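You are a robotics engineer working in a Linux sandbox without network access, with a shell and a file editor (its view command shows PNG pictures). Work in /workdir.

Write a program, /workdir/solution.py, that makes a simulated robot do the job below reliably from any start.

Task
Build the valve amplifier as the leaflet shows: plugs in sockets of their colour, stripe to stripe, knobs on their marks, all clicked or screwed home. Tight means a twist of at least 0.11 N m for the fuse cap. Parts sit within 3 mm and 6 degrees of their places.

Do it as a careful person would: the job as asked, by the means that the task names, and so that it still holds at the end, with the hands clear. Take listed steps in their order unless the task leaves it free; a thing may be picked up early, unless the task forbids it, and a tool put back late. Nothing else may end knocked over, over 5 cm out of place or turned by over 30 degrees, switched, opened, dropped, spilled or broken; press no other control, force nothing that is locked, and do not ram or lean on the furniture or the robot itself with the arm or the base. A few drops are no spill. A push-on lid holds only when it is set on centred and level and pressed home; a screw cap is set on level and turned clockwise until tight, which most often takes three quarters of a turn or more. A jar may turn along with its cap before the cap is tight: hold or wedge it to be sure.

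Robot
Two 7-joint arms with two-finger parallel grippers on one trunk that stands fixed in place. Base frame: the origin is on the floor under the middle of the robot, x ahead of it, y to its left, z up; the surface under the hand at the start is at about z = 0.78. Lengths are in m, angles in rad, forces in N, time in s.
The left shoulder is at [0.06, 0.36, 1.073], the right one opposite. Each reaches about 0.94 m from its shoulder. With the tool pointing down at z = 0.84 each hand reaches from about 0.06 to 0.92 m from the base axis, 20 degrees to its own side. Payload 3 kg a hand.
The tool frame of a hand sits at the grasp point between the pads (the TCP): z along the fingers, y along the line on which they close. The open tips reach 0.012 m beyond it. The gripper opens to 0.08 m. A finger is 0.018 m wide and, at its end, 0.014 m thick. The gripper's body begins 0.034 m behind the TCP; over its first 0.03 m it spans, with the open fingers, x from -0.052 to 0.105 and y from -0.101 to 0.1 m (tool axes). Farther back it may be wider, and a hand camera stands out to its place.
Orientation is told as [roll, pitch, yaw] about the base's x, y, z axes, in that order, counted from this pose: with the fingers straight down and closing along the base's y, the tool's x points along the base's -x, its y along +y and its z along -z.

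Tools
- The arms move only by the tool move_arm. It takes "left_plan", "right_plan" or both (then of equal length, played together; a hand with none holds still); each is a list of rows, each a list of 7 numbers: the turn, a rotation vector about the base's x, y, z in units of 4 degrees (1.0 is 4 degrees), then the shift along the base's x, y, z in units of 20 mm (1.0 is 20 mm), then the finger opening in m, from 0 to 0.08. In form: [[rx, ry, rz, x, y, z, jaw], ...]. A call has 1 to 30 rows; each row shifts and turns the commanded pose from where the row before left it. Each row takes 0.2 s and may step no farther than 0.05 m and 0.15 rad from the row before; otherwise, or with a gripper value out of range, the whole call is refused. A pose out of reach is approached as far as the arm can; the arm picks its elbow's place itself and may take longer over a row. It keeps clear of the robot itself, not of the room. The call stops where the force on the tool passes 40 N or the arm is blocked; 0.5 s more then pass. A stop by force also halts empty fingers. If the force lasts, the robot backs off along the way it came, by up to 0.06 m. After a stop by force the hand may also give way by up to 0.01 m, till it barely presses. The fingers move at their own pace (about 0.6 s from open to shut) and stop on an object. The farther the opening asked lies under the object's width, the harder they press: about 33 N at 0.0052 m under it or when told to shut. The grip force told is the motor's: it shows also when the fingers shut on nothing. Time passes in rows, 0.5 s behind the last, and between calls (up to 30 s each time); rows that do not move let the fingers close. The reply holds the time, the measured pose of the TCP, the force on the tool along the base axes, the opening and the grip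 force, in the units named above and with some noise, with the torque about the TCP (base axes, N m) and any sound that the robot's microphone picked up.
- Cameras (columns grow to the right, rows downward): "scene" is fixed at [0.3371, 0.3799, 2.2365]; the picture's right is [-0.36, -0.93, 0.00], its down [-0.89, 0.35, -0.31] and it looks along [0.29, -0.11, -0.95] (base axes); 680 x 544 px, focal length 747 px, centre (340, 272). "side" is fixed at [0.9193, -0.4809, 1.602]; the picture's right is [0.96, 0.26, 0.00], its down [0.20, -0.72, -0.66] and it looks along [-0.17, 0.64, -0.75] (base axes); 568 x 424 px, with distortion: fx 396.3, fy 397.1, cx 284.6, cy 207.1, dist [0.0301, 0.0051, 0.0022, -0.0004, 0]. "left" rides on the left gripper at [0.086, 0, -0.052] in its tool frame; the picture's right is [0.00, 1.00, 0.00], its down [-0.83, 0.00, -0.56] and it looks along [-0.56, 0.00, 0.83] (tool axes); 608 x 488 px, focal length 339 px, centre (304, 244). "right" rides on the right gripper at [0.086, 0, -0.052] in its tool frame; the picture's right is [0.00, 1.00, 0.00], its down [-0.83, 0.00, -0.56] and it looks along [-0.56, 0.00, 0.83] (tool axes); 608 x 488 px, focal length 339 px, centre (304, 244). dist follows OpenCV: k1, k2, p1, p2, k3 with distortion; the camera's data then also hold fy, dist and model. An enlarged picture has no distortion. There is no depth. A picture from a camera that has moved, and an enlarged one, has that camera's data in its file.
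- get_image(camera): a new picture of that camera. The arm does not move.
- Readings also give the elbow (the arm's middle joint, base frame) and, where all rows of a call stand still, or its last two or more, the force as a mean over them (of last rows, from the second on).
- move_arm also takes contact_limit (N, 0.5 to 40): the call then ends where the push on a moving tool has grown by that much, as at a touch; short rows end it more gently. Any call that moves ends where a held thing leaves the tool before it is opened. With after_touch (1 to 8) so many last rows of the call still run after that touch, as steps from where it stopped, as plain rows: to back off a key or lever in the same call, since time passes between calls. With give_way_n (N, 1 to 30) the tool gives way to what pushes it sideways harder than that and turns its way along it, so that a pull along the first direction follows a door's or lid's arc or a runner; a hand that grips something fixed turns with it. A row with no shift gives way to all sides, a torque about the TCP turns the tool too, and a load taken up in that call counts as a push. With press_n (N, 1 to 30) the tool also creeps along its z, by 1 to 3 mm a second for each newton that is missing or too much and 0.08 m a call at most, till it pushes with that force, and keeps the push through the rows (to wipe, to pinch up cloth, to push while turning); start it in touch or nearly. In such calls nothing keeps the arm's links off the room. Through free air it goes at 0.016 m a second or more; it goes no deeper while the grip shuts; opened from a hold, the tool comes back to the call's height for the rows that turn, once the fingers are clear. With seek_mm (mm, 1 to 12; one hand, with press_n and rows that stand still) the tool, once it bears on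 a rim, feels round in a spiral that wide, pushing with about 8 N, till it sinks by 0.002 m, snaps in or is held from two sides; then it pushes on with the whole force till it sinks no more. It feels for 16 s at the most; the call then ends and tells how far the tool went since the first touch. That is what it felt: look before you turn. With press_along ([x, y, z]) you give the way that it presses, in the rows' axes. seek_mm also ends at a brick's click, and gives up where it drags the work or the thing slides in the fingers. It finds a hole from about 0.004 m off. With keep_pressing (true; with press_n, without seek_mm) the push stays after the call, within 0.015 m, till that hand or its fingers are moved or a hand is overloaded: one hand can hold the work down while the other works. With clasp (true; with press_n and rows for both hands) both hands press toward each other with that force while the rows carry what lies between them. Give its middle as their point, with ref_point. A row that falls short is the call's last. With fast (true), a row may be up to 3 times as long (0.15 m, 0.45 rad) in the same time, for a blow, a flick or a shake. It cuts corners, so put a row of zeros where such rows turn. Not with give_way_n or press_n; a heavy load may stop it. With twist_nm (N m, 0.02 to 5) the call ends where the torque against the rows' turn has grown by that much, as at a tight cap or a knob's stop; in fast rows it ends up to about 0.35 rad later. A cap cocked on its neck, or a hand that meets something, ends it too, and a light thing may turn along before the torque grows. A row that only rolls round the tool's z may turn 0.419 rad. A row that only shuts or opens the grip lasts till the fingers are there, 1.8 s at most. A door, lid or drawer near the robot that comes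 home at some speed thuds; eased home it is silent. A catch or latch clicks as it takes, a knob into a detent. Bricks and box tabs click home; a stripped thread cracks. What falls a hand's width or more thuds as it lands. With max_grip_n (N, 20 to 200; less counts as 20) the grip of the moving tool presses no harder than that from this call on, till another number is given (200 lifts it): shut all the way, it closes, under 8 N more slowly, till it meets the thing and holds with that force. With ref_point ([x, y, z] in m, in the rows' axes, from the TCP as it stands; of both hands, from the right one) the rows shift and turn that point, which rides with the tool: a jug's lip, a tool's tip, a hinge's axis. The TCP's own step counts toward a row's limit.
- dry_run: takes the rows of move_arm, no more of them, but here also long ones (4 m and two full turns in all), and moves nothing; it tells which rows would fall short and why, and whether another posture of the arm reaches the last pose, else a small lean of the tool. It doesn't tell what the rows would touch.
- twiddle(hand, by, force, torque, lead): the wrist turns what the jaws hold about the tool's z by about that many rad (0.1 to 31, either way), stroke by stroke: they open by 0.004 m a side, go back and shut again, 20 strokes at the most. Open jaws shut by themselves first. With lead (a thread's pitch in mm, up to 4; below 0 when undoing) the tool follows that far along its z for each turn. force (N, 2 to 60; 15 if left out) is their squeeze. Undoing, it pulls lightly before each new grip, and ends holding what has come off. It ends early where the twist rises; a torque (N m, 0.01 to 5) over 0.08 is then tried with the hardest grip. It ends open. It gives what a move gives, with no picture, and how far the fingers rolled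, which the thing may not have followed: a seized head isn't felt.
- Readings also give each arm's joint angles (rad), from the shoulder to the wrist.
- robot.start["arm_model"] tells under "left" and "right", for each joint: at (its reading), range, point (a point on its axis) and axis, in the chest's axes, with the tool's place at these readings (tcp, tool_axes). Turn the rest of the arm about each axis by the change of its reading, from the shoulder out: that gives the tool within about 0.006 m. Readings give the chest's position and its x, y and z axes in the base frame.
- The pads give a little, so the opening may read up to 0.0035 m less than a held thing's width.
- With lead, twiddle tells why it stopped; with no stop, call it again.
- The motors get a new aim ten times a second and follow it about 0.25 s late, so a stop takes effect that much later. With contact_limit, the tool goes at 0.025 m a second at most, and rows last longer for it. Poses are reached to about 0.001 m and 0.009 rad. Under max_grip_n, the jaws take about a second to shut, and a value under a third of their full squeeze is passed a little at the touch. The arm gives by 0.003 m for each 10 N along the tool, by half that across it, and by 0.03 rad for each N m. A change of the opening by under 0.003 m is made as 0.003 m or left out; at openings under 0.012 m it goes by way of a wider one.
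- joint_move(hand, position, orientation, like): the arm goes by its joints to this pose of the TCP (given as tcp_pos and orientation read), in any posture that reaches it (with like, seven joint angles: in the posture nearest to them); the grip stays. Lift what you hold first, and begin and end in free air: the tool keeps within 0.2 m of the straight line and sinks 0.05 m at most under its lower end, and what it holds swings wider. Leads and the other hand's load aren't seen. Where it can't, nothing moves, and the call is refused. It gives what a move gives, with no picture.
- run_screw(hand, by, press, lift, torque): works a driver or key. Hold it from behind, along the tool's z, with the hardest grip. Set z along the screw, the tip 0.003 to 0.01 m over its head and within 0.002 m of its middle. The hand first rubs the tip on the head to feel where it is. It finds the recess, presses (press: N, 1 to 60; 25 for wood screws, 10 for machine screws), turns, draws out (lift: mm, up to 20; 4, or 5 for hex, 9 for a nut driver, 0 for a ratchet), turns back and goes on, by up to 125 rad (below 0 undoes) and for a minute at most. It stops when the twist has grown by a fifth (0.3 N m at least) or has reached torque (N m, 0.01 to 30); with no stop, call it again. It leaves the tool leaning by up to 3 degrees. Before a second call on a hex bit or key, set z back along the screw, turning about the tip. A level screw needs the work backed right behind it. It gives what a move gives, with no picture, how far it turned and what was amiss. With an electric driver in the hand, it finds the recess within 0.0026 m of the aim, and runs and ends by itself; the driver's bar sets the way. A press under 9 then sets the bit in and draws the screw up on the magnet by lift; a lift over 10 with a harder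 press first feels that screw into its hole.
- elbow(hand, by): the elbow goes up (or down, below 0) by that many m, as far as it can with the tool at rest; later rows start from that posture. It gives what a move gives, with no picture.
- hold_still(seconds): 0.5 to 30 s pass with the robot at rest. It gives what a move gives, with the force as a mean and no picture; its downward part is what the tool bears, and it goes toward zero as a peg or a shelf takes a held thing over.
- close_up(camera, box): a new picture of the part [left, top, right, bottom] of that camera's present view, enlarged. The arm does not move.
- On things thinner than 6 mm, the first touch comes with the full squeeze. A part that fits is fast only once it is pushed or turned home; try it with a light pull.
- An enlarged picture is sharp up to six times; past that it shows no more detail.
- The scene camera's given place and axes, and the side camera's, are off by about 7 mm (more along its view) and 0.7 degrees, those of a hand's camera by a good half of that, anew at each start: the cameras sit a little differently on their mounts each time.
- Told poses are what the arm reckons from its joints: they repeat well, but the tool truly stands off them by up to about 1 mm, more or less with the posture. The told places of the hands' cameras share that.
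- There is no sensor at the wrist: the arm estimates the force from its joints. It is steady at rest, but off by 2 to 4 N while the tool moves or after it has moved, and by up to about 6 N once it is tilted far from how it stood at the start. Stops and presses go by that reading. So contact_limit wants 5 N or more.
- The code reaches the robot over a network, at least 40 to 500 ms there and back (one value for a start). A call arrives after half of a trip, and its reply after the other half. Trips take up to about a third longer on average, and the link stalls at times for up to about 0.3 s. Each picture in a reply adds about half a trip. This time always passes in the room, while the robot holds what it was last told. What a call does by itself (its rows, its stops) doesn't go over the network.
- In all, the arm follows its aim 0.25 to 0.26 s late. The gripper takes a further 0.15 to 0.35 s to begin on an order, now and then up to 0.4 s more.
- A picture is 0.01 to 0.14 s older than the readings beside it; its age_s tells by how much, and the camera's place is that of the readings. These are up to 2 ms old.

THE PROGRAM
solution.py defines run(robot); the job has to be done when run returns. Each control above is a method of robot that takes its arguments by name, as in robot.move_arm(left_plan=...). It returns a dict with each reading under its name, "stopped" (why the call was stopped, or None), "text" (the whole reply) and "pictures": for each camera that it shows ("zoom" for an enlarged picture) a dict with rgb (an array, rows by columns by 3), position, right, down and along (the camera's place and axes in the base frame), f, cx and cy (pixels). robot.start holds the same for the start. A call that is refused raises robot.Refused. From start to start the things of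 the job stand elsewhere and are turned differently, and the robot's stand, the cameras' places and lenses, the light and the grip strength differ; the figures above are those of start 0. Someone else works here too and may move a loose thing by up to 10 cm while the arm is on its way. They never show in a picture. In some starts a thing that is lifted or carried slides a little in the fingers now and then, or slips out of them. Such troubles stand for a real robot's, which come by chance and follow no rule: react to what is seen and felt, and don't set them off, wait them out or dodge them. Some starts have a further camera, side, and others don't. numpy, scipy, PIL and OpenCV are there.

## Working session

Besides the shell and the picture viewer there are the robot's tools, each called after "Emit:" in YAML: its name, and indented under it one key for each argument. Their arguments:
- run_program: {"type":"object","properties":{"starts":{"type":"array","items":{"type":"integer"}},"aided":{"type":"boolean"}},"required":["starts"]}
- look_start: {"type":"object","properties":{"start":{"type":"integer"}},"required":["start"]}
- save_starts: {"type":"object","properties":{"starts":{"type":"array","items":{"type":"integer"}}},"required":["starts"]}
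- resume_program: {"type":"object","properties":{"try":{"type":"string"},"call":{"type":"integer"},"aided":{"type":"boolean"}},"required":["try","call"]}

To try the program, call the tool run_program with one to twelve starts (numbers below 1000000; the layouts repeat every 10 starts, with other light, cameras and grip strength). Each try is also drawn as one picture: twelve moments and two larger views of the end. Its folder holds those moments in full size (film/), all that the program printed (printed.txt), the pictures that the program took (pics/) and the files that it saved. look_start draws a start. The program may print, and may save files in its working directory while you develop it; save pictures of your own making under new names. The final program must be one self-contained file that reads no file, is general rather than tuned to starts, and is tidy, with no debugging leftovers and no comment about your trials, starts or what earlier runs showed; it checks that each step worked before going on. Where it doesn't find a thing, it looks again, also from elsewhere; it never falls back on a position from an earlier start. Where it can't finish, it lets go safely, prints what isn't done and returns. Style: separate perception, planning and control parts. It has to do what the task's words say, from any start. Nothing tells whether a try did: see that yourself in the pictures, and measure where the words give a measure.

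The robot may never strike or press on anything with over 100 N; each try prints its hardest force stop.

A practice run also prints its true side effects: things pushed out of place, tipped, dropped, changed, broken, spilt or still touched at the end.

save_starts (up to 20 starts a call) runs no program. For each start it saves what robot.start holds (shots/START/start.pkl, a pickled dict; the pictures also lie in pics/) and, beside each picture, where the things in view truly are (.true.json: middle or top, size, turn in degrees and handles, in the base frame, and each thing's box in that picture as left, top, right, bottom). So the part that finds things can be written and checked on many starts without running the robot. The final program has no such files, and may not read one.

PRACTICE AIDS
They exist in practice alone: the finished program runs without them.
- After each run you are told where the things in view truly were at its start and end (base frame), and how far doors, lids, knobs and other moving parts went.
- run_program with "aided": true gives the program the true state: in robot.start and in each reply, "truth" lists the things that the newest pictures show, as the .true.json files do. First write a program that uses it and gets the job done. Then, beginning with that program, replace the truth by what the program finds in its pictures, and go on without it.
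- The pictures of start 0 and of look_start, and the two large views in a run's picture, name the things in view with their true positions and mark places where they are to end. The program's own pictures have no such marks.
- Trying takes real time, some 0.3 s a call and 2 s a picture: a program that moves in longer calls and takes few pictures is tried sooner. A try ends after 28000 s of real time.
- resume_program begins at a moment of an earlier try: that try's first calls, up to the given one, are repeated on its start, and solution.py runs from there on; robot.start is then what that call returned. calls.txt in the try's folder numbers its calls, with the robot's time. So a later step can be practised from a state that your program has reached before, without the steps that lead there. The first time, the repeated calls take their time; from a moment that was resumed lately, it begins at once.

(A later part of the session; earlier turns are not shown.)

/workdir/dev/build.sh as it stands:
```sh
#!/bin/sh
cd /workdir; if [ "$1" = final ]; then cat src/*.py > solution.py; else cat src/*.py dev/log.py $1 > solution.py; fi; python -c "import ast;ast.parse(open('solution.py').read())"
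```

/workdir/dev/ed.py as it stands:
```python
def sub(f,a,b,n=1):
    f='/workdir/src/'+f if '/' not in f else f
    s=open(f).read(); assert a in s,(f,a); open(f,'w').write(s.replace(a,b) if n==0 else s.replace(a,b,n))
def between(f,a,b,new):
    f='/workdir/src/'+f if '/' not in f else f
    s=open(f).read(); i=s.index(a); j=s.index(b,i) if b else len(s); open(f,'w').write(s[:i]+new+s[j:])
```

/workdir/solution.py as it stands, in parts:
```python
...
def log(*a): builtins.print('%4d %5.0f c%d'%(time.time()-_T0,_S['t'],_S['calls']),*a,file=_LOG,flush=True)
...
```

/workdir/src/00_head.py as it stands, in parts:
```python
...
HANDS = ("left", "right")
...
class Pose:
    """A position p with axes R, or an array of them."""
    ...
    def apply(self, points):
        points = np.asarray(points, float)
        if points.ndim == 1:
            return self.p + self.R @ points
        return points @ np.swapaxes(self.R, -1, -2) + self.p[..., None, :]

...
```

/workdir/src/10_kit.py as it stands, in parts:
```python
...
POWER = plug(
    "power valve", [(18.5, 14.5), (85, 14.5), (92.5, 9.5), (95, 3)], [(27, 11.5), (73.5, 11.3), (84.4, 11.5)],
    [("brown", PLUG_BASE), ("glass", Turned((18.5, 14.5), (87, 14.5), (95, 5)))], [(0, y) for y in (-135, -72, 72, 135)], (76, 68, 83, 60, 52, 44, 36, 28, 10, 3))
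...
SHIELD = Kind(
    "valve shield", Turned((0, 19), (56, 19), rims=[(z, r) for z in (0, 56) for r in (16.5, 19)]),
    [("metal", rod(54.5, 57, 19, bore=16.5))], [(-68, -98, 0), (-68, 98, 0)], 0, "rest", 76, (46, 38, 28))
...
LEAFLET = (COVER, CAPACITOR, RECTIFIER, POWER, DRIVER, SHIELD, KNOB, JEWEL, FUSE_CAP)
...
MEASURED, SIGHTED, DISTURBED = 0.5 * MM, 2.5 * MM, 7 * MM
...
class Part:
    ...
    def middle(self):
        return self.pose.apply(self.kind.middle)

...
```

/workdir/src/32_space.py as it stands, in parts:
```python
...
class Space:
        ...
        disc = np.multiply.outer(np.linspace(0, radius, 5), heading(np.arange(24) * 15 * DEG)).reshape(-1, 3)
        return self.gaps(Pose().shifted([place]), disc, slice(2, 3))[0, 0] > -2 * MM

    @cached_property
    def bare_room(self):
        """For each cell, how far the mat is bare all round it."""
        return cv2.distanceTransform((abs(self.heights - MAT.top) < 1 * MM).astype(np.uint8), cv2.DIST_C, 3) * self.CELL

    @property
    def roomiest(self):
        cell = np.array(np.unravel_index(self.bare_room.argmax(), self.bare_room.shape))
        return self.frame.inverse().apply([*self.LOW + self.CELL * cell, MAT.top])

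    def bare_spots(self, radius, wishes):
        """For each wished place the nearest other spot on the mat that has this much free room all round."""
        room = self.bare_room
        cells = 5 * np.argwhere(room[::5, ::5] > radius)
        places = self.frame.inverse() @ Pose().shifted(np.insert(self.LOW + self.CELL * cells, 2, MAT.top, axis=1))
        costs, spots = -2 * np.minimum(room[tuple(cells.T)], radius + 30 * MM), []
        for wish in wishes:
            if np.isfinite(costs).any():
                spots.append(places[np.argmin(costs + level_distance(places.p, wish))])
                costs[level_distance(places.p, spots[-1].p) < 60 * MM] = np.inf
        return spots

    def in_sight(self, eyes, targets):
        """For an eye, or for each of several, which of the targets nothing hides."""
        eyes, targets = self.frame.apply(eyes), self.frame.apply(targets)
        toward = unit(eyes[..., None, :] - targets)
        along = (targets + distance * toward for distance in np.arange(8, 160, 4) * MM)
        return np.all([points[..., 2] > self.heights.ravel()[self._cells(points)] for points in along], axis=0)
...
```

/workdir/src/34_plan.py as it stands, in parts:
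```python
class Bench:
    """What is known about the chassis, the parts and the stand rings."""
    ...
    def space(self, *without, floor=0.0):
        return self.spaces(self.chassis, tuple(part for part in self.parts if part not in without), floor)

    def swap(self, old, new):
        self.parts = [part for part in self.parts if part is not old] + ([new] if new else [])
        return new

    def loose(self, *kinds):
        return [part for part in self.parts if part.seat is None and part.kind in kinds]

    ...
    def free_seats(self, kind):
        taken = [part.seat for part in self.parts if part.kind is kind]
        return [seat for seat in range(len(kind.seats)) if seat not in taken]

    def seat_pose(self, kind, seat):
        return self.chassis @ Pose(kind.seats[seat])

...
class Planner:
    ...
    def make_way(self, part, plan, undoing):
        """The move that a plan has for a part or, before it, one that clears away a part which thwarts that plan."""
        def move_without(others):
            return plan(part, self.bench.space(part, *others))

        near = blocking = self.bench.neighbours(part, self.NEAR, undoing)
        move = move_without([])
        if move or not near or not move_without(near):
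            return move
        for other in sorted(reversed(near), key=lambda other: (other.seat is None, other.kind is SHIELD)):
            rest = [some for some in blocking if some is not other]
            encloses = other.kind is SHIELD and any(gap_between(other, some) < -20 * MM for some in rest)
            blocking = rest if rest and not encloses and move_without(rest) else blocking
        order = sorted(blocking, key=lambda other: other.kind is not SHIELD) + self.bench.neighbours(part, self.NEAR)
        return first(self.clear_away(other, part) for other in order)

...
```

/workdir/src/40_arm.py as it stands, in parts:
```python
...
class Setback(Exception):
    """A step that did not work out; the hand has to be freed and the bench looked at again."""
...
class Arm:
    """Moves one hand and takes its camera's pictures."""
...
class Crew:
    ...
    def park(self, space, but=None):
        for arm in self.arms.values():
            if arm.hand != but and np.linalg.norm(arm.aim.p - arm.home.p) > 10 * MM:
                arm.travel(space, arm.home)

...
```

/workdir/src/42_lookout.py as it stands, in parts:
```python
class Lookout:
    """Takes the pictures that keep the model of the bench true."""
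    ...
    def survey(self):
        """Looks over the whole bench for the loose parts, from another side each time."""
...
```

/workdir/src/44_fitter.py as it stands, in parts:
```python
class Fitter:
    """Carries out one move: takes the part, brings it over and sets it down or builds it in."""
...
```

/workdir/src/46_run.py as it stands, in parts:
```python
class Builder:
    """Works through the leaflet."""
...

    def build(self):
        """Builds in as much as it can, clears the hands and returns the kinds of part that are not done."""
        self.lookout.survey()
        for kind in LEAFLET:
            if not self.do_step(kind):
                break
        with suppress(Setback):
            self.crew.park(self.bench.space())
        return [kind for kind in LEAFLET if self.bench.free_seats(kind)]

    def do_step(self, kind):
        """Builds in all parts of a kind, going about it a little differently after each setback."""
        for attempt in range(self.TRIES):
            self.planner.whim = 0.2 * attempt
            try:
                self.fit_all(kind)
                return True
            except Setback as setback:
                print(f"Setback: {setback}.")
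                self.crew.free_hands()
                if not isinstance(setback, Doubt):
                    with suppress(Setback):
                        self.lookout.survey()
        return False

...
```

```bash
cd /workdir/dev && python - <<'E'
from ed import *
sub('34_plan.py',"key=lambda other: (other.seat is None, other.kind is SHIELD))","key=lambda other: (other.seat is None, other.seat is not None and LEAFLET.index(other.kind)))")
sub('34_plan.py',"sorted(blocking, key=lambda other: other.kind is not SHIELD)","sorted(blocking, key=lambda other: -LEAFLET.index(other.kind))")
sub('34_plan.py',"key=lambda other: (other.seat is None, other.seat is not None and LEAFLET.index(other.kind)))","key=lambda other: np.inf if other.seat is None else LEAFLET.index(other.kind))")
between('46_run.py','    def build(self):','    def do_step','''    @property
    def undone(self):
        return [kind for kind in LEAFLET if self.bench.free_seats(kind)]

    def build(self):
        """Builds in as much as it can, clears the hands and returns the kinds of part that are not done."""
        self.lookout.survey()
        for _ in 2 * LEAFLET:       # a step comes up again if one of its parts had to be taken out of the way
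            if not self.undone or not self.do_step(self.undone[0]):
                break
        with suppress(Setback):
            self.crew.park(self.bench.space())
        return self.undone

''')
E
cat > res.py <<'E'


_sv=Lookout.survey
def _sv2(s):
    first_time=s.surveys==0; _sv(s)
    if first_time:
        for q in s.bench.loose(*LEAFLET):
            for k in s.bench.free_seats(q.kind):
                if np.linalg.norm(s.bench.seat_pose(q.kind,k).apply(q.kind.middle)-q.middle)<.008: s.bench.swap(q,Part(q.kind,s.bench.seat_pose(q.kind,k),1,MEASURED,k,1)); log('BUILT',q.kind.name,k)
_bi=Bench.__init__
def _bi2(s,c): _bi(s,c)
_cal=Lookout.calibrate
def _cal2(s,h):
    s.bench.parts=[Part(k,s.bench.seat_pose(k,i),1,MEASURED,i,1) for k,ii in PRE for i in ii]; _cal(s,h)
    s.bench.parts=[Part(k,s.bench.seat_pose(k,i),1,MEASURED,i,1) for k,ii in PRE for i in ii]
Lookout.calibrate=_cal2
Builder.undone=property(lambda s:[k for k in TODO if s.bench.free_seats(k)])
Builder.TRIES=4
E
for s in 39 34 30; do echo $s; grep ">>>\|== step\|plan.*-> [0-9] " ../runs/022_start$s/log.txt | awk '{$1="";$2="";print}' | cut -c1-100 | grep -v "fumble\.$" | awk '{k=$0; sub(/^ *c[0-9]+/,"",k); if(k!=p) print; p=k}' | head -34; done
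```

```text
39
  c97 plan 4s transformer cover [0.847 0.525 0.813] left -> 0 tilt 11/10 cost 0.8 grip [ 0. 1. 43.]
  c102 plan 3s transformer cover [0.847 0.525 0.814] left -> 0 tilt 10/10 cost 0.8 grip [ 0. 1. 43.]
  c137 plan 2s transformer cover [ 0.69 -0.089 0.814] left -> 2 tilt 0/0 cost 0.6 grip [ 0. 0. 43.]
  c142 plan 1s transformer cover [ 0.691 -0.089 0.813] left -> 2 tilt 0/0 cost 0.7 grip [ 0. 0. 43.]
  c157 plan 1s transformer cover [0.897 0.095 0.812] left -> 1 tilt 25/25 cost 2.6 grip [ 0. 1. 43.]
  c162 plan 1s transformer cover [0.897 0.095 0.814] left -> 1 tilt 25/25 cost 2.6 grip [ 0. 2. 45.]
  c178 == step transformer cover [] MB 581
  c178 plan 0s capacitor can [0.675 0.533 0.833] left -> 0 tilt 2/0 cost 0.0 grip [ 0. 0. 63.]
  c209 plan 0s capacitor can [0.752 0.676 0.83 ] left -> 0 tilt 0/0 cost 0.0 grip [ 0. 0. 63.]
  c213 plan 0s capacitor can [0.752 0.676 0.831] left -> 0 tilt 0/0 cost 0.0 grip [ 0. 0. 63.]
  c221 >>> FUMBLED capacitor can [0.7835 0.4153 0.9801]
  c339 plan 0s capacitor can [0.752 0.676 0.831] left -> 0 tilt 0/0 cost 0.1 grip [ 0. 0. 63.]
  c365 plan 0s capacitor can [0.752 0.676 0.83 ] left -> 0 tilt 0/0 cost 0.1 grip [ 0. 0. 63.]
  c370 plan 0s capacitor can [0.752 0.676 0.831] left -> 0 tilt 0/0 cost 0.0 grip [ 0. 0. 63.]
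  c407 >>> Setback: no way was found to take a capacitor can.
  c709 == step capacitor can [1] MB 641
  c709 plan 0s rectifier valve [0.753 0.676 0.843] left -> 0 tilt 0/0 cost 0.0 grip [ 0. 0. 87.]
  c735 == step rectifier valve [] MB 641
  c752 plan 0s power valve [0.752 0.536 0.843] left -> 0 tilt 0/0 cost 0.0 grip [ 0. 0. 79.]
  c759 plan 0s power valve [0.751 0.538 0.843] left -> 0 tilt 0/0 cost 0.0 grip [ 0. 0. 79.]
  c800 plan 0s power valve [0.752 0.536 0.843] left -> 1 tilt 0/0 cost 0.0 grip [ 0. 0. 79.]
  c808 plan 0s power valve [0.753 0.538 0.843] left -> 1 tilt 0/0 cost 0.0 grip [ 0. 0. 79.]
  c849 plan 0s power valve [0.752 0.535 0.843] left -> 2 tilt 0/0 cost 0.0 grip [ 0. 0. 79.]
  c855 plan 0s power valve [0.753 0.535 0.843] left -> 2 tilt 0/0 cost 0.0 grip [ 0. 0. 79.]
  c890 plan 0s power valve [0.752 0.536 0.845] left -> 3 tilt 0/0 cost 0.0 grip [ 0. 0. 79.]
  c899 plan 0s power valve [0.752 0.536 0.843] left -> 3 tilt 0/0 cost 0.0 grip [ 0. 0. 79.]
  c919 == step power valve [] MB 641
  c937 plan 0s driver valve [0.752 0.606 0.827] left -> 0 tilt 0/0 cost 0.0 grip [ 0. 0. 49.]
  c952 >>> FUMBLED driver valve [0.7257 0.4806 0.9338]
  c1021 plan 0s driver valve [0.601 0.675 0.827] left -> 0 tilt 0/0 cost 0.2 grip [ 0. 0. 55.]
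  c1030 plan 0s driver valve [0.601 0.676 0.827] left -> 0 tilt 0/0 cost 0.4 grip [ 0. 0. 52.]
  c1071 >>> Setback: no way was found to take a driver valve.
  c1319 == step driver valve [1] MB 641
  c1319 plan 0s valve shield [0.753 0.044 0.815] left -> 1 tilt 4/5 cost 0.1 grip [ 0. 0. 49.]
34
  c84 plan 4s transformer cover [ 0.741 -0.469 0.811] right -> 1 tilt 8/5 cost 0.8 grip [ 0. -0. 43.
  c89 plan 3s transformer cover [ 0.742 -0.469 0.812] right -> 1 tilt 8/5 cost 0.8 grip [ 0. -0. 43.
  c97 >>> FUMBLED transformer cover [ 0.7927 -0.2068 0.9447]
  c150 plan 3s transformer cover [ 0.768 -0.244 0.815] right -> 1 tilt 6/5 cost 0.9 grip [-0. -0. 43
  c154 plan 3s transformer cover [ 0.91 -0.317 0.813] right -> 1 tilt 25/25 cost 1.5 grip [-0. -8. 4
  c158 plan 3s transformer cover [ 0.909 -0.317 0.814] right -> 1 tilt 25/25 cost 1.4 grip [-0. -8. 
  c194 plan 0s transformer cover [0.869 0.285 0.82 ] left -> 2 tilt 10/10 cost 1.1 grip [ 8. 0. 43.]
  c198 plan 0s transformer cover [0.867 0.281 0.814] left -> 2 tilt 10/10 cost 0.9 grip [ 1. -0. 43.
  c248 plan 0s transformer cover [ 0.722 -0.389 0.813] right -> 0 tilt 20/20 cost 1.1 grip [-1. 0. 4
  c253 plan 0s transformer cover [ 0.722 -0.389 0.814] right -> 0 tilt 20/20 cost 1.1 grip [-1. 0. 4
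  c268 == step transformer cover [] MB 634
  c287 plan 0s capacitor can [0.676 0.236 0.83 ] left -> 1 tilt 10/10 cost 0.3 grip [-1. 0. 63.]
  c295 plan 0s capacitor can [0.676 0.235 0.831] left -> 1 tilt 10/10 cost 0.3 grip [-1. 0. 63.]
  c303 >>> FUMBLED capacitor can [0.7833 0.0854 0.9804]
  c399 plan 0s capacitor can [0.752 0.305 0.83 ] left -> 1 tilt 10/10 cost 0.4 grip [-1. 0. 63.]
  c407 plan 0s capacitor can [0.752 0.305 0.831] left -> 1 tilt 10/10 cost 0.5 grip [-1. 0. 63.]
  c449 >>> Setback: no way was found to take a capacitor can.
  c729 == step capacitor can [0] MB 634
  c729 plan 0s rectifier valve [0.752 0.375 0.843] left -> 0 tilt 10/10 cost 0.2 grip [-1. 0. 87.]
  c761 == step rectifier valve [] MB 634
  c786 plan 0s power valve [0.752 0.237 0.844] left -> 2 tilt 0/0 cost 0.0 grip [ 0. 0. 79.]
  c793 plan 0s power valve [0.752 0.237 0.843] left -> 2 tilt 0/0 cost 0.0 grip [ 0. 0. 79.]
  c835 plan 0s power valve [0.752 0.235 0.844] left -> 3 tilt 0/0 cost 0.0 grip [ 0. 0. 79.]
  c841 plan 0s power valve [0.752 0.234 0.843] left -> 3 tilt 0/0 cost 0.0 grip [ 0. 0. 79.]
  c879 plan 0s power valve [0.752 0.235 0.844] left -> 1 tilt 10/10 cost 0.4 grip [-1. 0. 79.]
  c906 plan 0s power valve [0.752 0.305 0.844] left -> 1 tilt 10/10 cost 0.4 grip [-1. 0. 79.]
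  c915 plan 0s power valve [0.752 0.304 0.843] left -> 1 tilt 10/10 cost 0.4 grip [-1. 0. 79.]
  c952 plan 0s power valve [0.752 0.235 0.844] left -> 0 tilt 20/20 cost 0.9 grip [-2. 1. 89.]
  c958 plan 0s power valve [0.753 0.236 0.843] left -> 0 tilt 20/20 cost 1.1 grip [-1. 0. 79.]
  c979 == step power valve [] MB 634
  c996 plan 0s driver valve [0.753 0.235 0.828] left -> 1 tilt 0/0 cost 0.0 grip [ 0. 0. 49.]
  c1003 plan 0s driver valve [0.752 0.234 0.827] left -> 1 tilt 0/0 cost 0.0 grip [ 0. 0. 49.]
  c1038 plan 0s driver valve [0.752 0.375 0.827] left -> 0 tilt 1/0 cost 0.0 grip [ 0. 0. 49.]
  c1064 plan 0s driver valve [0.753 0.374 0.827] left -> 0 tilt 0/0 cost 0.0 grip [ 0. 0. 49.]
30
  c83 plan 5s transformer cover [ 0.764 -0.131 0.813] right -> 1 tilt 30/30 cost 1.5 grip [ 2. 0. 43
  c88 plan 4s transformer cover [ 0.764 -0.13 0.814] right -> 1 tilt 30/30 cost 1.5 grip [ 2. -0. 43
  c96 >>> FUMBLED transformer cover [0.7975 0.0261 0.9479]
  c138 plan 5s transformer cover [0.893 0.196 0.813] left -> 0 tilt 19/20 cost 3.7 grip [ -0. -13. 5
  c142 plan 5s transformer cover [0.893 0.197 0.814] left -> 0 tilt 20/20 cost 3.5 grip [ -0. -13. 4
  c164 plan 2s transformer cover [ 0.927 -0.097 0.813] right -> 1 tilt 45/45 cost 4.7 grip [ -0. -16
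  c168 plan 2s transformer cover [ 0.928 -0.096 0.814] right -> 1 tilt 45/45 cost 4.8 grip [ -0. -16
  c207 >>> Setback: no way was found to take a transformer cover.
  c465 == step transformer cover [2] MB 588
  c484 plan 0s capacitor can [0.752 0.574 0.831] left -> 1 tilt 0/0 cost 0.0 grip [ 0. 0. 63.]
  c493 plan 0s capacitor can [0.75 0.576 0.831] left -> 1 tilt 0/0 cost 0.0 grip [ 0. 0. 63.]
  c501 >>> FUMBLED capacitor can [0.769 0.4644 0.9238]
  c577 plan 0s capacitor can [0.752 0.575 0.831] left -> 1 tilt 0/0 cost 0.0 grip [ 0. 0. 63.]
  c583 plan 0s capacitor can [0.752 0.574 0.831] left -> 1 tilt 0/0 cost 0.1 grip [ 0. 0. 63.]
  c630 plan 0s capacitor can [0.751 0.504 0.831] left -> 0 tilt 10/10 cost 0.2 grip [-1. 0. 63.]
  c635 plan 0s capacitor can [0.751 0.503 0.831] left -> 0 tilt 10/10 cost 0.3 grip [-1. -0. 66.]
  c653 == step capacitor can [] MB 643
  c675 plan 0s rectifier valve [0.752 0.504 0.843] left -> 0 tilt 0/0 cost 0.0 grip [ 0. 0. 87.]
  c683 plan 0s rectifier valve [0.752 0.505 0.843] left -> 0 tilt 0/0 cost 0.0 grip [ 0. 0. 87.]
  c702 == step rectifier valve [] MB 643
  c728 plan 0s power valve [0.752 0.504 0.844] left -> 0 tilt 0/0 cost 0.0 grip [ 0. 0. 79.]
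  c738 plan 0s power valve [0.753 0.504 0.843] left -> 0 tilt 0/0 cost 0.0 grip [ 0. 0. 79.]
  c776 plan 0s power valve [0.752 0.505 0.844] left -> 1 tilt 0/0 cost 0.0 grip [ 0. 0. 79.]
  c788 plan 0s power valve [0.752 0.506 0.843] left -> 1 tilt 0/0 cost 0.0 grip [ 0. 0. 79.]
  c830 plan 0s power valve [0.751 0.434 0.844] left -> 2 tilt 0/0 cost 0.0 grip [ 0. 0. 79.]
  c836 plan 0s power valve [0.751 0.434 0.843] left -> 2 tilt 0/0 cost 0.0 grip [ 0. 0. 79.]
  c879 plan 0s power valve [0.678 0.574 0.843] left -> 3 tilt 0/0 cost 0.0 grip [ 0. 0. 79.]
  c909 plan 0s power valve [0.751 0.504 0.844] left -> 3 tilt 0/0 cost 0.0 grip [ 0. 0. 79.]
  c913 plan 0s power valve [0.751 0.502 0.843] left -> 3 tilt 0/0 cost 0.0 grip [ 0. 0. 79.]
  c931 == step power valve [] MB 643
  c948 plan 0s driver valve [0.752 0.505 0.827] left -> 0 tilt 0/0 cost 0.0 grip [ 0. 0. 49.]
  c980 plan 0s driver valve [0.752 0.504 0.827] left -> 0 tilt 0/0 cost 0.0 grip [ 0. 0. 49.]
  c986 plan 0s driver valve [0.752 0.505 0.827] left -> 0 tilt 0/0 cost 0.0 grip [ 0. 0. 49.]
  c1025 plan 0s driver valve [0.751 0.504 0.827] left -> 1 tilt 0/0 cost 0.0 grip [ 0. 0. 49.]
```

```bash
cd /workdir/dev && cat > res.py <<'E'


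_cal=Lookout.calibrate
def _cal2(s,h):
    s.bench.parts=[Part(k,s.bench.seat_pose(k,i),1,MEASURED,i,1) for k,ii in PRE for i in ii]; _cal(s,h)
    s.bench.parts=[Part(k,s.bench.seat_pose(k,i),1,MEASURED,i,1) for k,ii in PRE for i in ii]
Lookout.calibrate=_cal2
Builder.undone=property(lambda s:[k for k in TODO if s.bench.free_seats(k)])
Builder.TRIES=4
Lookout.find_chassis=lambda s:Pose([CH[0],CH[1],.834])
E
cat > mkres.sh <<'E'
#!/bin/sh
cd /workdir; (cat dev/res.py; echo "$1") > /tmp/res.py; dev/build.sh /tmp/res.py
E
chmod +x mkres.sh; ./mkres.sh "CH=(.734,.09); PRE=[(COVER,(0,1,2)),(CAPACITOR,(1,))]; TODO=LEAFLET[:3]"; sed -n 326,332p ../runs/022_start36/calls.txt; sed -n 447,451p ../runs/022_start34/calls.txt
```

```text
326 561.9 s move_arm
327 562.0 s close_up
328 565.5 s joint_move
329 565.5 s close_up
330 572.8 s move_arm
331 574.5 s joint_move
332 580.2 s move_arm
447 996.4 s move_arm
448 997.9 s move_arm
449 1000.6 s move_arm
450 1006.7 s move_arm
451 1012.6 s move_arm
```

Emit:
resume_program:
  try: "022_start36"
  call: 329
  aided: true

```text
start 36: the program ran to its end; ended at 693 s after 80 calls; force stops 0; side effects: none; picture: runs/023_start36/film.png
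truly, at the start (base frame, m): transformer cover middle [0.807, -0.159, 0.814], turned -24.0 degrees; transformer cover middle [0.592, -0.229, 0.814], turned -8.0 degrees; transformer cover middle [0.833, 0.352, 0.814], turned 122.0 degrees; valve shield middle [0.728, -0.191, 0.816], turned 96.0 degrees; valve shield middle [0.819, -0.27, 0.816], turned 151.0 degrees; power valve middle [0.525, 0.635, 0.795], turned -62.0 degrees; power valve middle [0.58, 0.081, 0.803], turned -23.0 degrees; power valve middle [0.795, 0.525, 0.803], turned -62.0 degrees; power valve middle [0.822, 0.467, 0.803], turned 106.0 degrees; rectifier valve middle [0.682, 0.295, 0.807], turned 87.0 degrees; driver valve middle [0.545, 0.383, 0.803], turned 137.0 degrees; driver valve middle [0.684, 0.51, 0.803], turned 49.0 degrees; capacitor can middle [0.635, 0.392, 0.804], turned 174.0 degrees; capacitor can middle [0.551, 0.315, 0.803], turned -103.0 degrees; control knob middle [0.657, -0.15, 0.797], turned -60.0 degrees; control knob middle [0.657, -0.212, 0.797], turned -130.0 degrees
truly, at the end (base frame, m): transformer cover middle [0.807, -0.043, 0.86], turned -90.0 degrees; transformer cover middle [0.805, 0.09, 0.86], turned 90.0 degrees; transformer cover middle [0.807, 0.221, 0.86], turned -90.0 degrees; valve shield middle [0.728, -0.191, 0.816], turned 96.0 degrees; valve shield middle [0.819, -0.27, 0.816], turned 151.0 degrees; power valve middle [0.525, 0.635, 0.795], turned -62.0 degrees; power valve middle [0.58, 0.081, 0.803], turned -23.0 degrees; power valve middle [0.795, 0.525, 0.803], turned -62.0 degrees; power valve middle [0.822, 0.467, 0.803], turned 106.0 degrees; rectifier valve middle [0.682, 0.295, 0.807], turned 87.0 degrees; driver valve middle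 [0.545, 0.383, 0.803], turned 137.0 degrees; driver valve middle [0.684, 0.51, 0.803], turned 49.0 degrees; capacitor can middle [0.835, 0.322, 0.804], turned 82.0 degrees; capacitor can middle [0.806, 0.154, 0.876], turned -89.0 degrees; control knob middle [0.657, -0.15, 0.797], turned -60.0 degrees; control knob middle [0.657, -0.212, 0.797], turned -130.0 degrees
5, in w
    t=time.time(); r=f(*a,**k); _S['dt']=time.time()-t; after(r,*a,**k); return r
                     ~^^^^^^^^
  File "solution.py", line 2222, in examine
    views.append(arm.picture(part.middle, kind.size + 2 * part.doubt + 9 * MM))
                 ~~~~~~~~~~~^^^^^^^^^^^^^^^^^^^^^^^^^^^^^^^^^^^^^^^^^^^^^^^^^^
  File "solution.py", line 2086, in picture
    whole = View(self.robot.start["pictures"][self.hand])
                 ~~~~~~~~~~~~~~~~~~~~~~~~~~~~^^^^^^^^^^^
KeyError: 'left'
```

```bash
cd /workdir/dev && cat >> res.py <<'E'
_r2=_run
def _run(robot):
    robot.start=dict(robot.start,pictures={h:robot.get_image(camera=h)['pictures'][h] for h in HANDS}); _r2(robot)
E
./mkres.sh "CH=(.734,.09); PRE=[(COVER,(0,1,2)),(CAPACITOR,(1,))]; TODO=LEAFLET[:3]"
```

```text
(no output)
```

Emit:
resume_program:
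  try: "022_start36"
  call: 329
  aided: true

```text
start 36: the program ran to its end; ended at 1096 s after 291 calls; force stops 0; side effects: none; picture: runs/024_start36/film.png
truly, at the start (base frame, m): transformer cover middle [0.807, -0.159, 0.814], turned -24.0 degrees; transformer cover middle [0.592, -0.229, 0.814], turned -8.0 degrees; transformer cover middle [0.833, 0.352, 0.814], turned 122.0 degrees; valve shield middle [0.728, -0.191, 0.816], turned 96.0 degrees; valve shield middle [0.819, -0.27, 0.816], turned 151.0 degrees; power valve middle [0.525, 0.635, 0.795], turned -62.0 degrees; power valve middle [0.58, 0.081, 0.803], turned -23.0 degrees; power valve middle [0.795, 0.525, 0.803], turned -62.0 degrees; power valve middle [0.822, 0.467, 0.803], turned 106.0 degrees; rectifier valve middle [0.682, 0.295, 0.807], turned 87.0 degrees; driver valve middle [0.545, 0.383, 0.803], turned 137.0 degrees; driver valve middle [0.684, 0.51, 0.803], turned 49.0 degrees; capacitor can middle [0.635, 0.392, 0.804], turned 174.0 degrees; capacitor can middle [0.551, 0.315, 0.803], turned -103.0 degrees; control knob middle [0.657, -0.15, 0.797], turned -60.0 degrees; control knob middle [0.657, -0.212, 0.797], turned -130.0 degrees
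truly, at the end (base frame, m): transformer cover middle [0.807, -0.043, 0.86], turned -90.0 degrees; transformer cover middle [0.805, 0.09, 0.86], turned 90.0 degrees; transformer cover middle [0.807, 0.221, 0.86], turned -90.0 degrees; valve shield middle [0.728, -0.191, 0.816], turned 96.0 degrees; valve shield middle [0.819, -0.27, 0.816], turned 151.0 degrees; power valve middle [0.525, 0.635, 0.795], turned -62.0 degrees; power valve middle [0.58, 0.081, 0.803], turned -23.0 degrees; power valve middle [0.795, 0.525, 0.803], turned -62.0 degrees; power valve middle [0.822, 0.467, 0.803], turned 106.0 degrees; rectifier valve middle [0.735, 0.09, 0.887], turned -90.0 degrees; driver valve middle [0.545, 0.383, 0.803], turned 137.0 degrees; driver valve middle [0.684, 0.51, 0.803], turned 49.0 degrees; capacitor can middle [0.806, 0.026, 0.876], turned -90.0 degrees; capacitor can middle [0.806, 0.154, 0.876], turned -89.0 degrees; control knob middle [0.657, -0.15, 0.797], turned -60.0 degrees; control knob middle [0.657, -0.212, 0.797], turned -130.0 degrees
The amplifier is built.
```

```bash
cd /workdir/dev; cut -c12-190 ../runs/024_start36/log.txt | grep -v "lower False\|taken\|held\|confirm .* True" | head -70
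```

```text
c18 calib left [ 1.  -0.8 -3.2  6.2  2.  -1.1] [0.7339 0.0902 0.8341] -0.0009 [1.05 1.02 0.94]
c38 calib right [  6.5  -3.1 -11.4   0.9   1.5  -1. ] [0.7339 0.0902 0.8341] -0.0009 [1.04 1.01 0.95]
c81 search #1 20 55 14s
c85 examine #2 2 OK from s0.44 power valve [0.524 0.634 0.794] s0.53 ERR [-1.3 -0.7 -0.8] lean 91/92
c85 search #3 20 0 0s
c85 surveyed: missing [] rings 9
c85 plan 4s capacitor can [0.836 0.323 0.804] left -> PUSH [30. -4.  0.] tilt 20/20 cost 5.5 grip [ 14.  -1. -33.]
c89 examine #4 2 OK from s0.66 capacitor can [0.836 0.322 0.803] s0.76 M 1.00 ERR [ 0.6  0.4 -0.8] lean 90/90
c89 plan 4s capacitor can [0.836 0.322 0.803] left -> PUSH [30. -4.  0.] tilt 20/20 cost 5.6 grip [ 14.  -1. -33.]
c102 examine #6 2 OK from s0.00 capacitor can [0.855 0.322 0.802] s0.74 M 1.00 ERR [ 1.1  1.1 -0.6] lean 90/90
c102 plan 3s capacitor can [0.855 0.322 0.802] left -> mat tilt 28/20 cost 5.7 grip [11. -4. 62.]
c106 examine #7 2 OK from s0.74 capacitor can [0.855 0.322 0.802] s0.74 M 1.00 ERR [ 1.1  0.9 -0.5] lean 90/90
c106 plan 2s capacitor can [0.855 0.322 0.802] left -> mat tilt 14/10 cost 5.0 grip [ 8.  1. 65.]
c118   lower True [ 0.4  0.6 -0.1] [-0.2 -0.1  0.1] [1.3 0.3 1.5] 0.0297
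c127 examine #10 2 OK from s0.00 capacitor can [ 0.585 -0.137  0.803] s0.70 M 1.00 ERR [-0.   0.4 -0.6] lean 90/90
c127 plan 1s capacitor can [ 0.585 -0.137  0.803] left -> ring tilt 50/40 cost 2.2 grip [ 4.  1. 65.]
c134 examine #11 2 OK from s0.70 capacitor can [ 0.585 -0.137  0.803] s0.74 M 1.00 ERR [-0.3 -0.3 -0.9] lean 90/90
c134 plan 1s capacitor can [ 0.585 -0.137  0.803] left -> ring tilt 50/40 cost 2.2 grip [ 4.  1. 65.]
c150   lower True [ 0.1 -0.1 -0.4] [-0.2  0.1  0.2] [0.  0.7 4.1] 0.0299
c153 plan 0s capacitor can [0.752 0.475 0.831] left -> 0 tilt 20/20 cost 0.4 grip [-1.  0. 63.]
c168 examine #14 6 OK from s0.00 capacitor can [0.752 0.476 0.831] s0.66 M 0.77 ERR [-0.5  0.3  0.1] lean 0/0 yaw 1.1
c168 plan 0s capacitor can [0.752 0.476 0.831] left -> 0 tilt 20/20 cost 0.7 grip [-1.  0. 63.]
c180   lower True [ 0.2 -0.1  0.8] [ 0.1  0.  -0.2] [2.2 0.3 2.5] 0.0306
c182    ! move_arm heard: snap 
c182   push True h-0.3 [ 1.1  1.7 19.5]
c186   SEATED #17 True d0.3/-0.0 s0.59 M capacitor can ERR [-0.2  0.1  0.1] lean 0/0 yaw -0.1
c186 == step capacitor can [] MB 661
c190 examine #18 2 OK from s0.53 power valve [0.795 0.527 0.804] s0.60 ERR [0.4 1.6 1.2] lean 91/91
c194 examine #19 2 OK from s0.58 power valve [0.822 0.468 0.804] s0.65 ERR [0.4 0.9 1.1] lean 91/91
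c198 examine #20 2 OK from s0.54 driver valve [0.684 0.51  0.803] s0.64 ERR [0.1 0.3 0.4] lean 92/92
c198 plan 4s rectifier valve [0.682 0.295 0.807] left -> PUSH [-30.   5.   0.] tilt 15/15 cost 2.7 grip [  3.   1. 116.]
c202 examine #21 2 OK from s0.56 rectifier valve [0.682 0.295 0.809] s0.55 ERR [0.3 0.1 1.6] lean 85/85
c202 plan 0s rectifier valve [0.682 0.295 0.809] left -> mat tilt 32/22 cost 7.9 grip [-10.   3.  -1.]
c212   lower True [ 0.2  1.2 -4.7] [-0.1 -0.1  0. ] [1.9 0.8 1.2] 0.0292
c220 examine #24 2 OK from s0.00 rectifier valve [0.859 0.352 0.808] s0.61 ERR [-0.6 -0.1  0.8] lean 85/85
c220 plan 0s rectifier valve [0.859 0.352 0.808] left -> ring tilt 24/70 cost 3.6 grip [-8.  1. 59.]
c224 examine #25 2 OK from s0.61 rectifier valve [0.86  0.352 0.807] s0.59 ERR [-0.  -0.2 -0.3] lean 84/85
c224 plan 0s rectifier valve [0.86  0.352 0.807] left -> ring tilt 24/70 cost 4.0 grip [-8.  1. 59.]
c238   lower True [-0.2 -0.6 -0.3] [0.1 0.  0.3] [-0.8  1.3  4.1] 0.0398
c241 plan 0s rectifier valve [0.601 0.475 0.843] left -> 0 tilt 0/0 cost 0.0 grip [ 0.  0. 87.]
c253 examine #28 6 OK from s0.00 rectifier valve [0.602 0.472 0.843] s0.50 ERR [-0.6  0.2  1.1] lean 0/0 yaw -1.3
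c253 plan 1s rectifier valve [0.602 0.472 0.843] left -> ring tilt 0/0 cost 0.6 grip [ 0.  0. 87.]
c263   lower True [0.2 0.2 0.2] [-0.   0.1 -0.2] [ 0.9 -0.6  0.1] 0.0308
c266 plan 0s rectifier valve [0.752 0.336 0.843] left -> 0 tilt 0/0 cost 0.0 grip [ 0.  0. 87.]
c271 examine #31 2 OK from s0.00 rectifier valve [0.752 0.336 0.843] s0.46 M 1.00 ERR [-0.2  0.7  1.1] lean 0/0 yaw 0.0
c271 plan 0s rectifier valve [0.752 0.336 0.843] left -> 0 tilt 0/0 cost 0.0 grip [ 0.  0. 87.]
c283   lower True [1.  0.1 7.4] [-0.2  0.2 -0.1] [0.3 0.1 0.5] 0.0294
c286    ! move_arm heard: snap 
c286   push True h1.9 [ 0.4  0.1 17.4]
c290   SEATED #34 True d0.6/-0.4 s0.51 M rectifier valve ERR [-1.1  0.2  1.1] lean 0/1 yaw -0.1
c290 == step rectifier valve [] MB 661
c291 >>> The amplifier is built.
c291 end
```

```bash
cd /workdir/dev && cat > fumble.py <<'E'


_F=dict(rnd=None,now=None,n={})
_bring,_play=Fitter.bring,Arm.play
def _b(s):
    if _F['rnd'] is None: _F['rnd']=np.random.default_rng(int(abs(s.move.part.middle[0])*1e7))
    if _F['n'].get(s.kind,0)<(2 if s.kind is POWER else 1) and _F['rnd'].random()<.25: _F['n'][s.kind]=_F['n'].get(s.kind,0)+1; _F['now']=s.kind
    _bring(s)
def _p(a,poses,**k):
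    if _F['now'] and a.load:
        n=min(int(_F['rnd'].integers(4,17)),len(poses)-1); kind=_F['now']; _F['now']=None
        if n>3: _play(a,poses[:n-3])
        a.jaw=min(a.width+.02,.08); _play(a,poses[n-3:n+2]); log('>>> FUMBLED',kind.name,n,len(poses),poses[n-1].p); a.load=None
        raise Setback('fumble')
    return _play(a,poses,**k)
Fitter.bring,Arm.play=_b,_p
_pr=print
def print(*a): log('>>>',*a) if 'Setback' in a[0] else _pr(*a)
Builder.TRIES=5
E
./build.sh dev/fumble.py
```

```text
(no output)
```

Emit:
run_program:
  starts: [41,42,43,45,48]
  aided: true

```text
start 41: the program ran to its end; ended at 7726 s after 4044 calls; force stops 0; side effects: vamp driver1 on the floor; picture: runs/025_start41/film.png
truly, at the start (base frame, m): transformer cover middle [0.832, -0.11, 0.814], turned -83.0 degrees; transformer cover middle [0.819, -0.263, 0.814], turned -1.0 degrees; transformer cover middle [0.857, 0.382, 0.814], turned 19.0 degrees; valve shield middle [0.732, -0.11, 0.816], turned -90.0 degrees; valve shield middle [0.549, -0.23, 0.816], turned -167.0 degrees; power valve middle [0.591, 0.179, 0.803], turned -20.0 degrees; power valve middle [0.707, 0.678, 0.795], turned -96.0 degrees; power valve middle [0.841, 0.645, 0.795], turned -151.0 degrees; power valve middle [0.582, 0.298, 0.803], turned -19.0 degrees; rectifier valve middle [0.752, 0.385, 0.842], turned -72.0 degrees; driver valve middle [0.809, 0.49, 0.803], turned 34.0 degrees; driver valve middle [0.572, 0.472, 0.803], turned -78.0 degrees; capacitor can middle [0.726, 0.349, 0.803], turned 68.0 degrees; capacitor can middle [0.531, 0.532, 0.803], turned 129.0 degrees; control knob middle [0.661, -0.114, 0.797], turned 54.0 degrees; control knob middle [0.771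, -0.065, 0.797], turned -5.0 degrees
truly, at the end (base frame, m): transformer cover middle [0.806, 0.14, 0.86], turned 90.0 degrees; transformer cover middle [0.806, 0.008, 0.86], turned -90.0 degrees; transformer cover middle [0.805, 0.272, 0.86], turned -90.0 degrees; valve shield middle [0.732, -0.11, 0.816], turned -90.0 degrees; valve shield middle [0.619, -0.218, 0.816], turned -165.0 degrees; power valve middle [0.735, 0.275, 0.887], turned -90.0 degrees; power valve middle [0.735, 0.068, 0.887], turned -91.0 degrees; power valve middle [0.735, 0.005, 0.887], turned -90.0 degrees; power valve middle [0.735, 0.212, 0.887], turned -91.0 degrees; rectifier valve middle [0.735, 0.14, 0.887], turned -90.0 degrees; driver valve middle [0.667, 0.042, 0.871], turned -90.0 degrees; driver valve middle [0.16, 0.728, 0.015], turned 9.0 degrees; capacitor can middle [0.806, 0.076, 0.876], turned -90.0 degrees; capacitor can middle [0.806, 0.204, 0.876], turned -90.0 degrees; control knob middle [0.661, -0.114, 0.797], turned 54.0 degrees; control knob middle [0.771, -0.065, 0.797], turned -5.0 degrees
Not done: driver valve, valve shield, control knob, pilot jewel, fuse cap.

start 42: the program ran to its end; ended at 2455 s after 1304 calls; force stops 0; side effects: none; picture: runs/025_start42/film.png
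truly, at the start (base frame, m): transformer cover middle [0.922, -0.154, 0.814], turned -40.0 degrees; transformer cover middle [0.567, -0.119, 0.814], turned 152.0 degrees; transformer cover middle [0.895, 0.245, 0.814], turned -62.0 degrees; valve shield middle [0.735, -0.085, 0.816], turned 92.0 degrees; valve shield middle [0.618, -0.3, 0.816], turned -47.0 degrees; power valve middle [0.794, 0.573, 0.803], turned -97.0 degrees; power valve middle [0.588, 0.422, 0.803], turned -110.0 degrees; power valve middle [0.72, 0.452, 0.803], turned -161.0 degrees; power valve middle [0.549, 0.583, 0.803], turned -162.0 degrees; rectifier valve middle [0.752, 0.385, 0.842], turned -72.0 degrees; driver valve middle [0.561, 0.233, 0.803], turned 158.0 degrees; driver valve middle [0.646, 0.623, 0.797], turned 43.0 degrees; capacitor can middle [0.677, 0.385, 0.831], turned -66.0 degrees; capacitor can middle [0.571, 0.32, 0.804], turned -72.0 degrees; control knob middle [0.675, -0.117, 0.797], turned -4.0 degrees; control knob middle [0.657, -0.162, 0.797], turned -130.0 degrees
truly, at the end (base frame, m): transformer cover middle [0.807, 0.008, 0.86], turned -90.0 degrees; transformer cover middle [0.806, 0.273, 0.86], turned -90.0 degrees; transformer cover middle [0.807, 0.139, 0.86], turned -90.0 degrees; valve shield middle [0.665, 0.238, 0.862], turned 1.0 degrees; valve shield middle [0.666, 0.042, 0.862], turned -6.0 degrees; power valve middle [0.735, 0.212, 0.887], turned -90.0 degrees; power valve middle [0.735, 0.005, 0.887], turned -89.0 degrees; power valve middle [0.735, 0.275, 0.887], turned -90.0 degrees; power valve middle [0.735, 0.068, 0.887], turned -90.0 degrees; rectifier valve middle [0.734, 0.14, 0.887], turned -89.0 degrees; driver valve middle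 [0.666, 0.238, 0.871], turned -91.0 degrees; driver valve middle [0.667, 0.042, 0.871], turned -90.0 degrees; capacitor can middle [0.806, 0.204, 0.876], turned -91.0 degrees; capacitor can middle [0.806, 0.076, 0.876], turned -90.0 degrees; control knob middle [0.66, 0.14, 0.844], turned -90.0 degrees; control knob middle [0.66, 0.095, 0.844], turned -90.0 degrees
The amplifier is built.

start 43: the program ran to its end; ended at 3518 s after 1608 calls; force stops 0; side effects: none; picture: runs/025_start43/film.png
truly, at the start (base frame, m): transformer cover middle [0.868, -0.193, 0.814], turned 154.0 degrees; transformer cover middle [0.887, -0.358, 0.814], turned 69.0 degrees; transformer cover middle [0.847, 0.32, 0.814], turned -85.0 degrees; valve shield middle [0.732, -0.21, 0.816], turned -90.0 degrees; valve shield middle [0.897, -0.286, 0.816], turned -88.0 degrees; power valve middle [0.548, 0.211, 0.803], turned -77.0 degrees; power valve middle [0.803, 0.579, 0.795], turned -119.0 degrees; power valve middle [0.699, 0.518, 0.8], turned 155.0 degrees; power valve middle [0.54, 0.446, 0.802], turned 111.0 degrees; rectifier valve middle [0.752, 0.285, 0.842], turned -72.0 degrees; driver valve middle [0.566, 0.336, 0.803], turned -180.0 degrees; driver valve middle [0.642, 0.454, 0.803], turned -12.0 degrees; capacitor can middle [0.677, 0.285, 0.831], turned -66.0 degrees; capacitor can middle [0.82, 0.391, 0.804], turned 43.0 degrees; control knob middle [0.645, -0.169, 0.797], turned 57.0 degrees; control knob middle [0.657, -0.262, 0.797], turned -130.0 degrees
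truly, at the end (base frame, m): transformer cover middle [0.807, -0.091, 0.86], turned -90.0 degrees; transformer cover middle [0.807, 0.041, 0.86], turned 90.0 degrees; transformer cover middle [0.807, 0.172, 0.86], turned 90.0 degrees; valve shield middle [0.667, -0.058, 0.862], turned 130.0 degrees; valve shield middle [0.667, 0.138, 0.862], turned -118.0 degrees; power valve middle [0.735, 0.175, 0.887], turned -89.0 degrees; power valve middle [0.735, -0.095, 0.887], turned -93.0 degrees; power valve middle [0.735, 0.112, 0.887], turned -90.0 degrees; power valve middle [0.735, -0.032, 0.887], turned -90.0 degrees; rectifier valve middle [0.735, 0.04, 0.887], turned -91.0 degrees; driver valve middle [0.667, 0.138, 0.871], turned -91.0 degrees; driver valve middle [0.668, -0.058, 0.872], turned -90.0 degrees; capacitor can middle [0.806, 0.104, 0.876], turned -89.0 degrees; capacitor can middle [0.806, -0.024, 0.876], turned -90.0 degrees; control knob middle [0.66, 0.085, 0.844], turned -91.0 degrees; control knob middle [0.66, 0.04, 0.844], turned -90.0 degrees
The amplifier is built.

start 45: the program ran to its end; ended at 3775 s after 1584 calls; force stops 0; side effects: none; picture: runs/025_start45/film.png
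truly, at the start (base frame, m): transformer cover middle [0.9, -0.272, 0.814], turned -80.0 degrees; transformer cover middle [0.573, -0.129, 0.814], turned -2.0 degrees; transformer cover middle [0.9, 0.09, 0.814], turned 68.0 degrees; valve shield middle [0.732, -0.26, 0.816], turned -90.0 degrees; valve shield middle [0.856, -0.435, 0.816], turned 100.0 degrees; power valve middle [0.542, 0.266, 0.803], turned 7.0 degrees; power valve middle [0.873, 0.302, 0.803], turned -13.0 degrees; power valve middle [0.625, 0.336, 0.803], turned 81.0 degrees; power valve middle [0.63, 0.404, 0.803], turned 14.0 degrees; rectifier valve middle [0.752, 0.235, 0.842], turned -72.0 degrees; driver valve middle [0.575, 0.109, 0.803], turned 91.0 degrees; driver valve middle [0.72, 0.436, 0.802], turned 141.0 degrees; capacitor can middle [0.62, 0.206, 0.804], turned -69.0 degrees; capacitor can middle [0.825, 0.396, 0.804], turned 167.0 degrees; control knob middle [0.783, -0.284, 0.797], turned 34.0 degrees; control knob middle [0.657, -0.312, 0.797], turned -130.0 degrees
truly, at the end (base frame, m): transformer cover middle [0.807, -0.01, 0.86], turned -90.0 degrees; transformer cover middle [0.806, -0.142, 0.86], turned -90.0 degrees; transformer cover middle [0.807, 0.121, 0.86], turned 90.0 degrees; valve shield middle [0.667, -0.108, 0.862], turned 136.0 degrees; valve shield middle [0.666, 0.088, 0.862], turned 128.0 degrees; power valve middle [0.735, -0.145, 0.887], turned -89.0 degrees; power valve middle [0.735, 0.062, 0.887], turned -90.0 degrees; power valve middle [0.735, -0.082, 0.887], turned -91.0 degrees; power valve middle [0.735, 0.125, 0.887], turned -91.0 degrees; rectifier valve middle [0.736, -0.01, 0.888], turned -91.0 degrees; driver valve middle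 [0.666, -0.108, 0.871], turned -90.0 degrees; driver valve middle [0.667, 0.088, 0.872], turned -90.0 degrees; capacitor can middle [0.806, -0.074, 0.876], turned -89.0 degrees; capacitor can middle [0.806, 0.054, 0.876], turned -89.0 degrees; control knob middle [0.66, 0.035, 0.844], turned -92.0 degrees; control knob middle [0.66, -0.055, 0.844], turned -89.0 degrees
The amplifier is built.

start 48: the program ran to its end; ended at 4349 s after 1829 calls; force stops 0; side effects: none; picture: runs/025_start48/film.png
truly, at the start (base frame, m): transformer cover middle [0.832, -0.11, 0.814], turned -83.0 degrees; transformer cover middle [0.895, -0.263, 0.814], turned 30.0 degrees; transformer cover middle [0.827, 0.391, 0.814], turned 12.0 degrees; valve shield middle [0.742, -0.114, 0.816], turned 95.0 degrees; valve shield middle [0.595, -0.276, 0.816], turned -36.0 degrees; power valve middle [0.705, 0.501, 0.811], turned 62.0 degrees; power valve middle [0.711, 0.622, 0.799], turned 30.0 degrees; power valve middle [0.552, 0.524, 0.803], turned 139.0 degrees; power valve middle [0.562, 0.443, 0.803], turned 178.0 degrees; rectifier valve middle [0.711, 0.377, 0.807], turned -12.0 degrees; driver valve middle [0.548, 0.186, 0.803], turned -175.0 degrees; driver valve middle [0.57, 0.667, 0.795], turned 151.0 degrees; capacitor can middle [0.637, 0.381, 0.804], turned 157.0 degrees; capacitor can middle [0.835, 0.502, 0.804], turned -132.0 degrees; control knob middle [0.657, -0.1, 0.797], turned -60.0 degrees; control knob middle [0.681, -0.165, 0.797], turned 7.0 degrees
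truly, at the end (base frame, m): transformer cover middle [0.806, 0.14, 0.86], turned 90.0 degrees; transformer cover middle [0.806, 0.009, 0.86], turned 90.0 degrees; transformer cover middle [0.806, 0.272, 0.86], turned -90.0 degrees; valve shield middle [0.667, 0.042, 0.862], turned 18.0 degrees; valve shield middle [0.667, 0.239, 0.862], turned -170.0 degrees; power valve middle [0.735, 0.005, 0.887], turned -90.0 degrees; power valve middle [0.735, 0.212, 0.887], turned -89.0 degrees; power valve middle [0.735, 0.275, 0.887], turned -89.0 degrees; power valve middle [0.735, 0.068, 0.887], turned -89.0 degrees; rectifier valve middle [0.734, 0.14, 0.887], turned -90.0 degrees; driver valve middle [0.667, 0.042, 0.872], turned -90.0 degrees; driver valve middle [0.667, 0.238, 0.871], turned -90.0 degrees; capacitor can middle [0.806, 0.204, 0.876], turned -89.0 degrees; capacitor can middle [0.806, 0.076, 0.876], turned -90.0 degrees; control knob middle [0.66, 0.185, 0.844], turned -90.0 degrees; control knob middle [0.66, 0.14, 0.844], turned -90.0 degrees
The amplifier is built.
```

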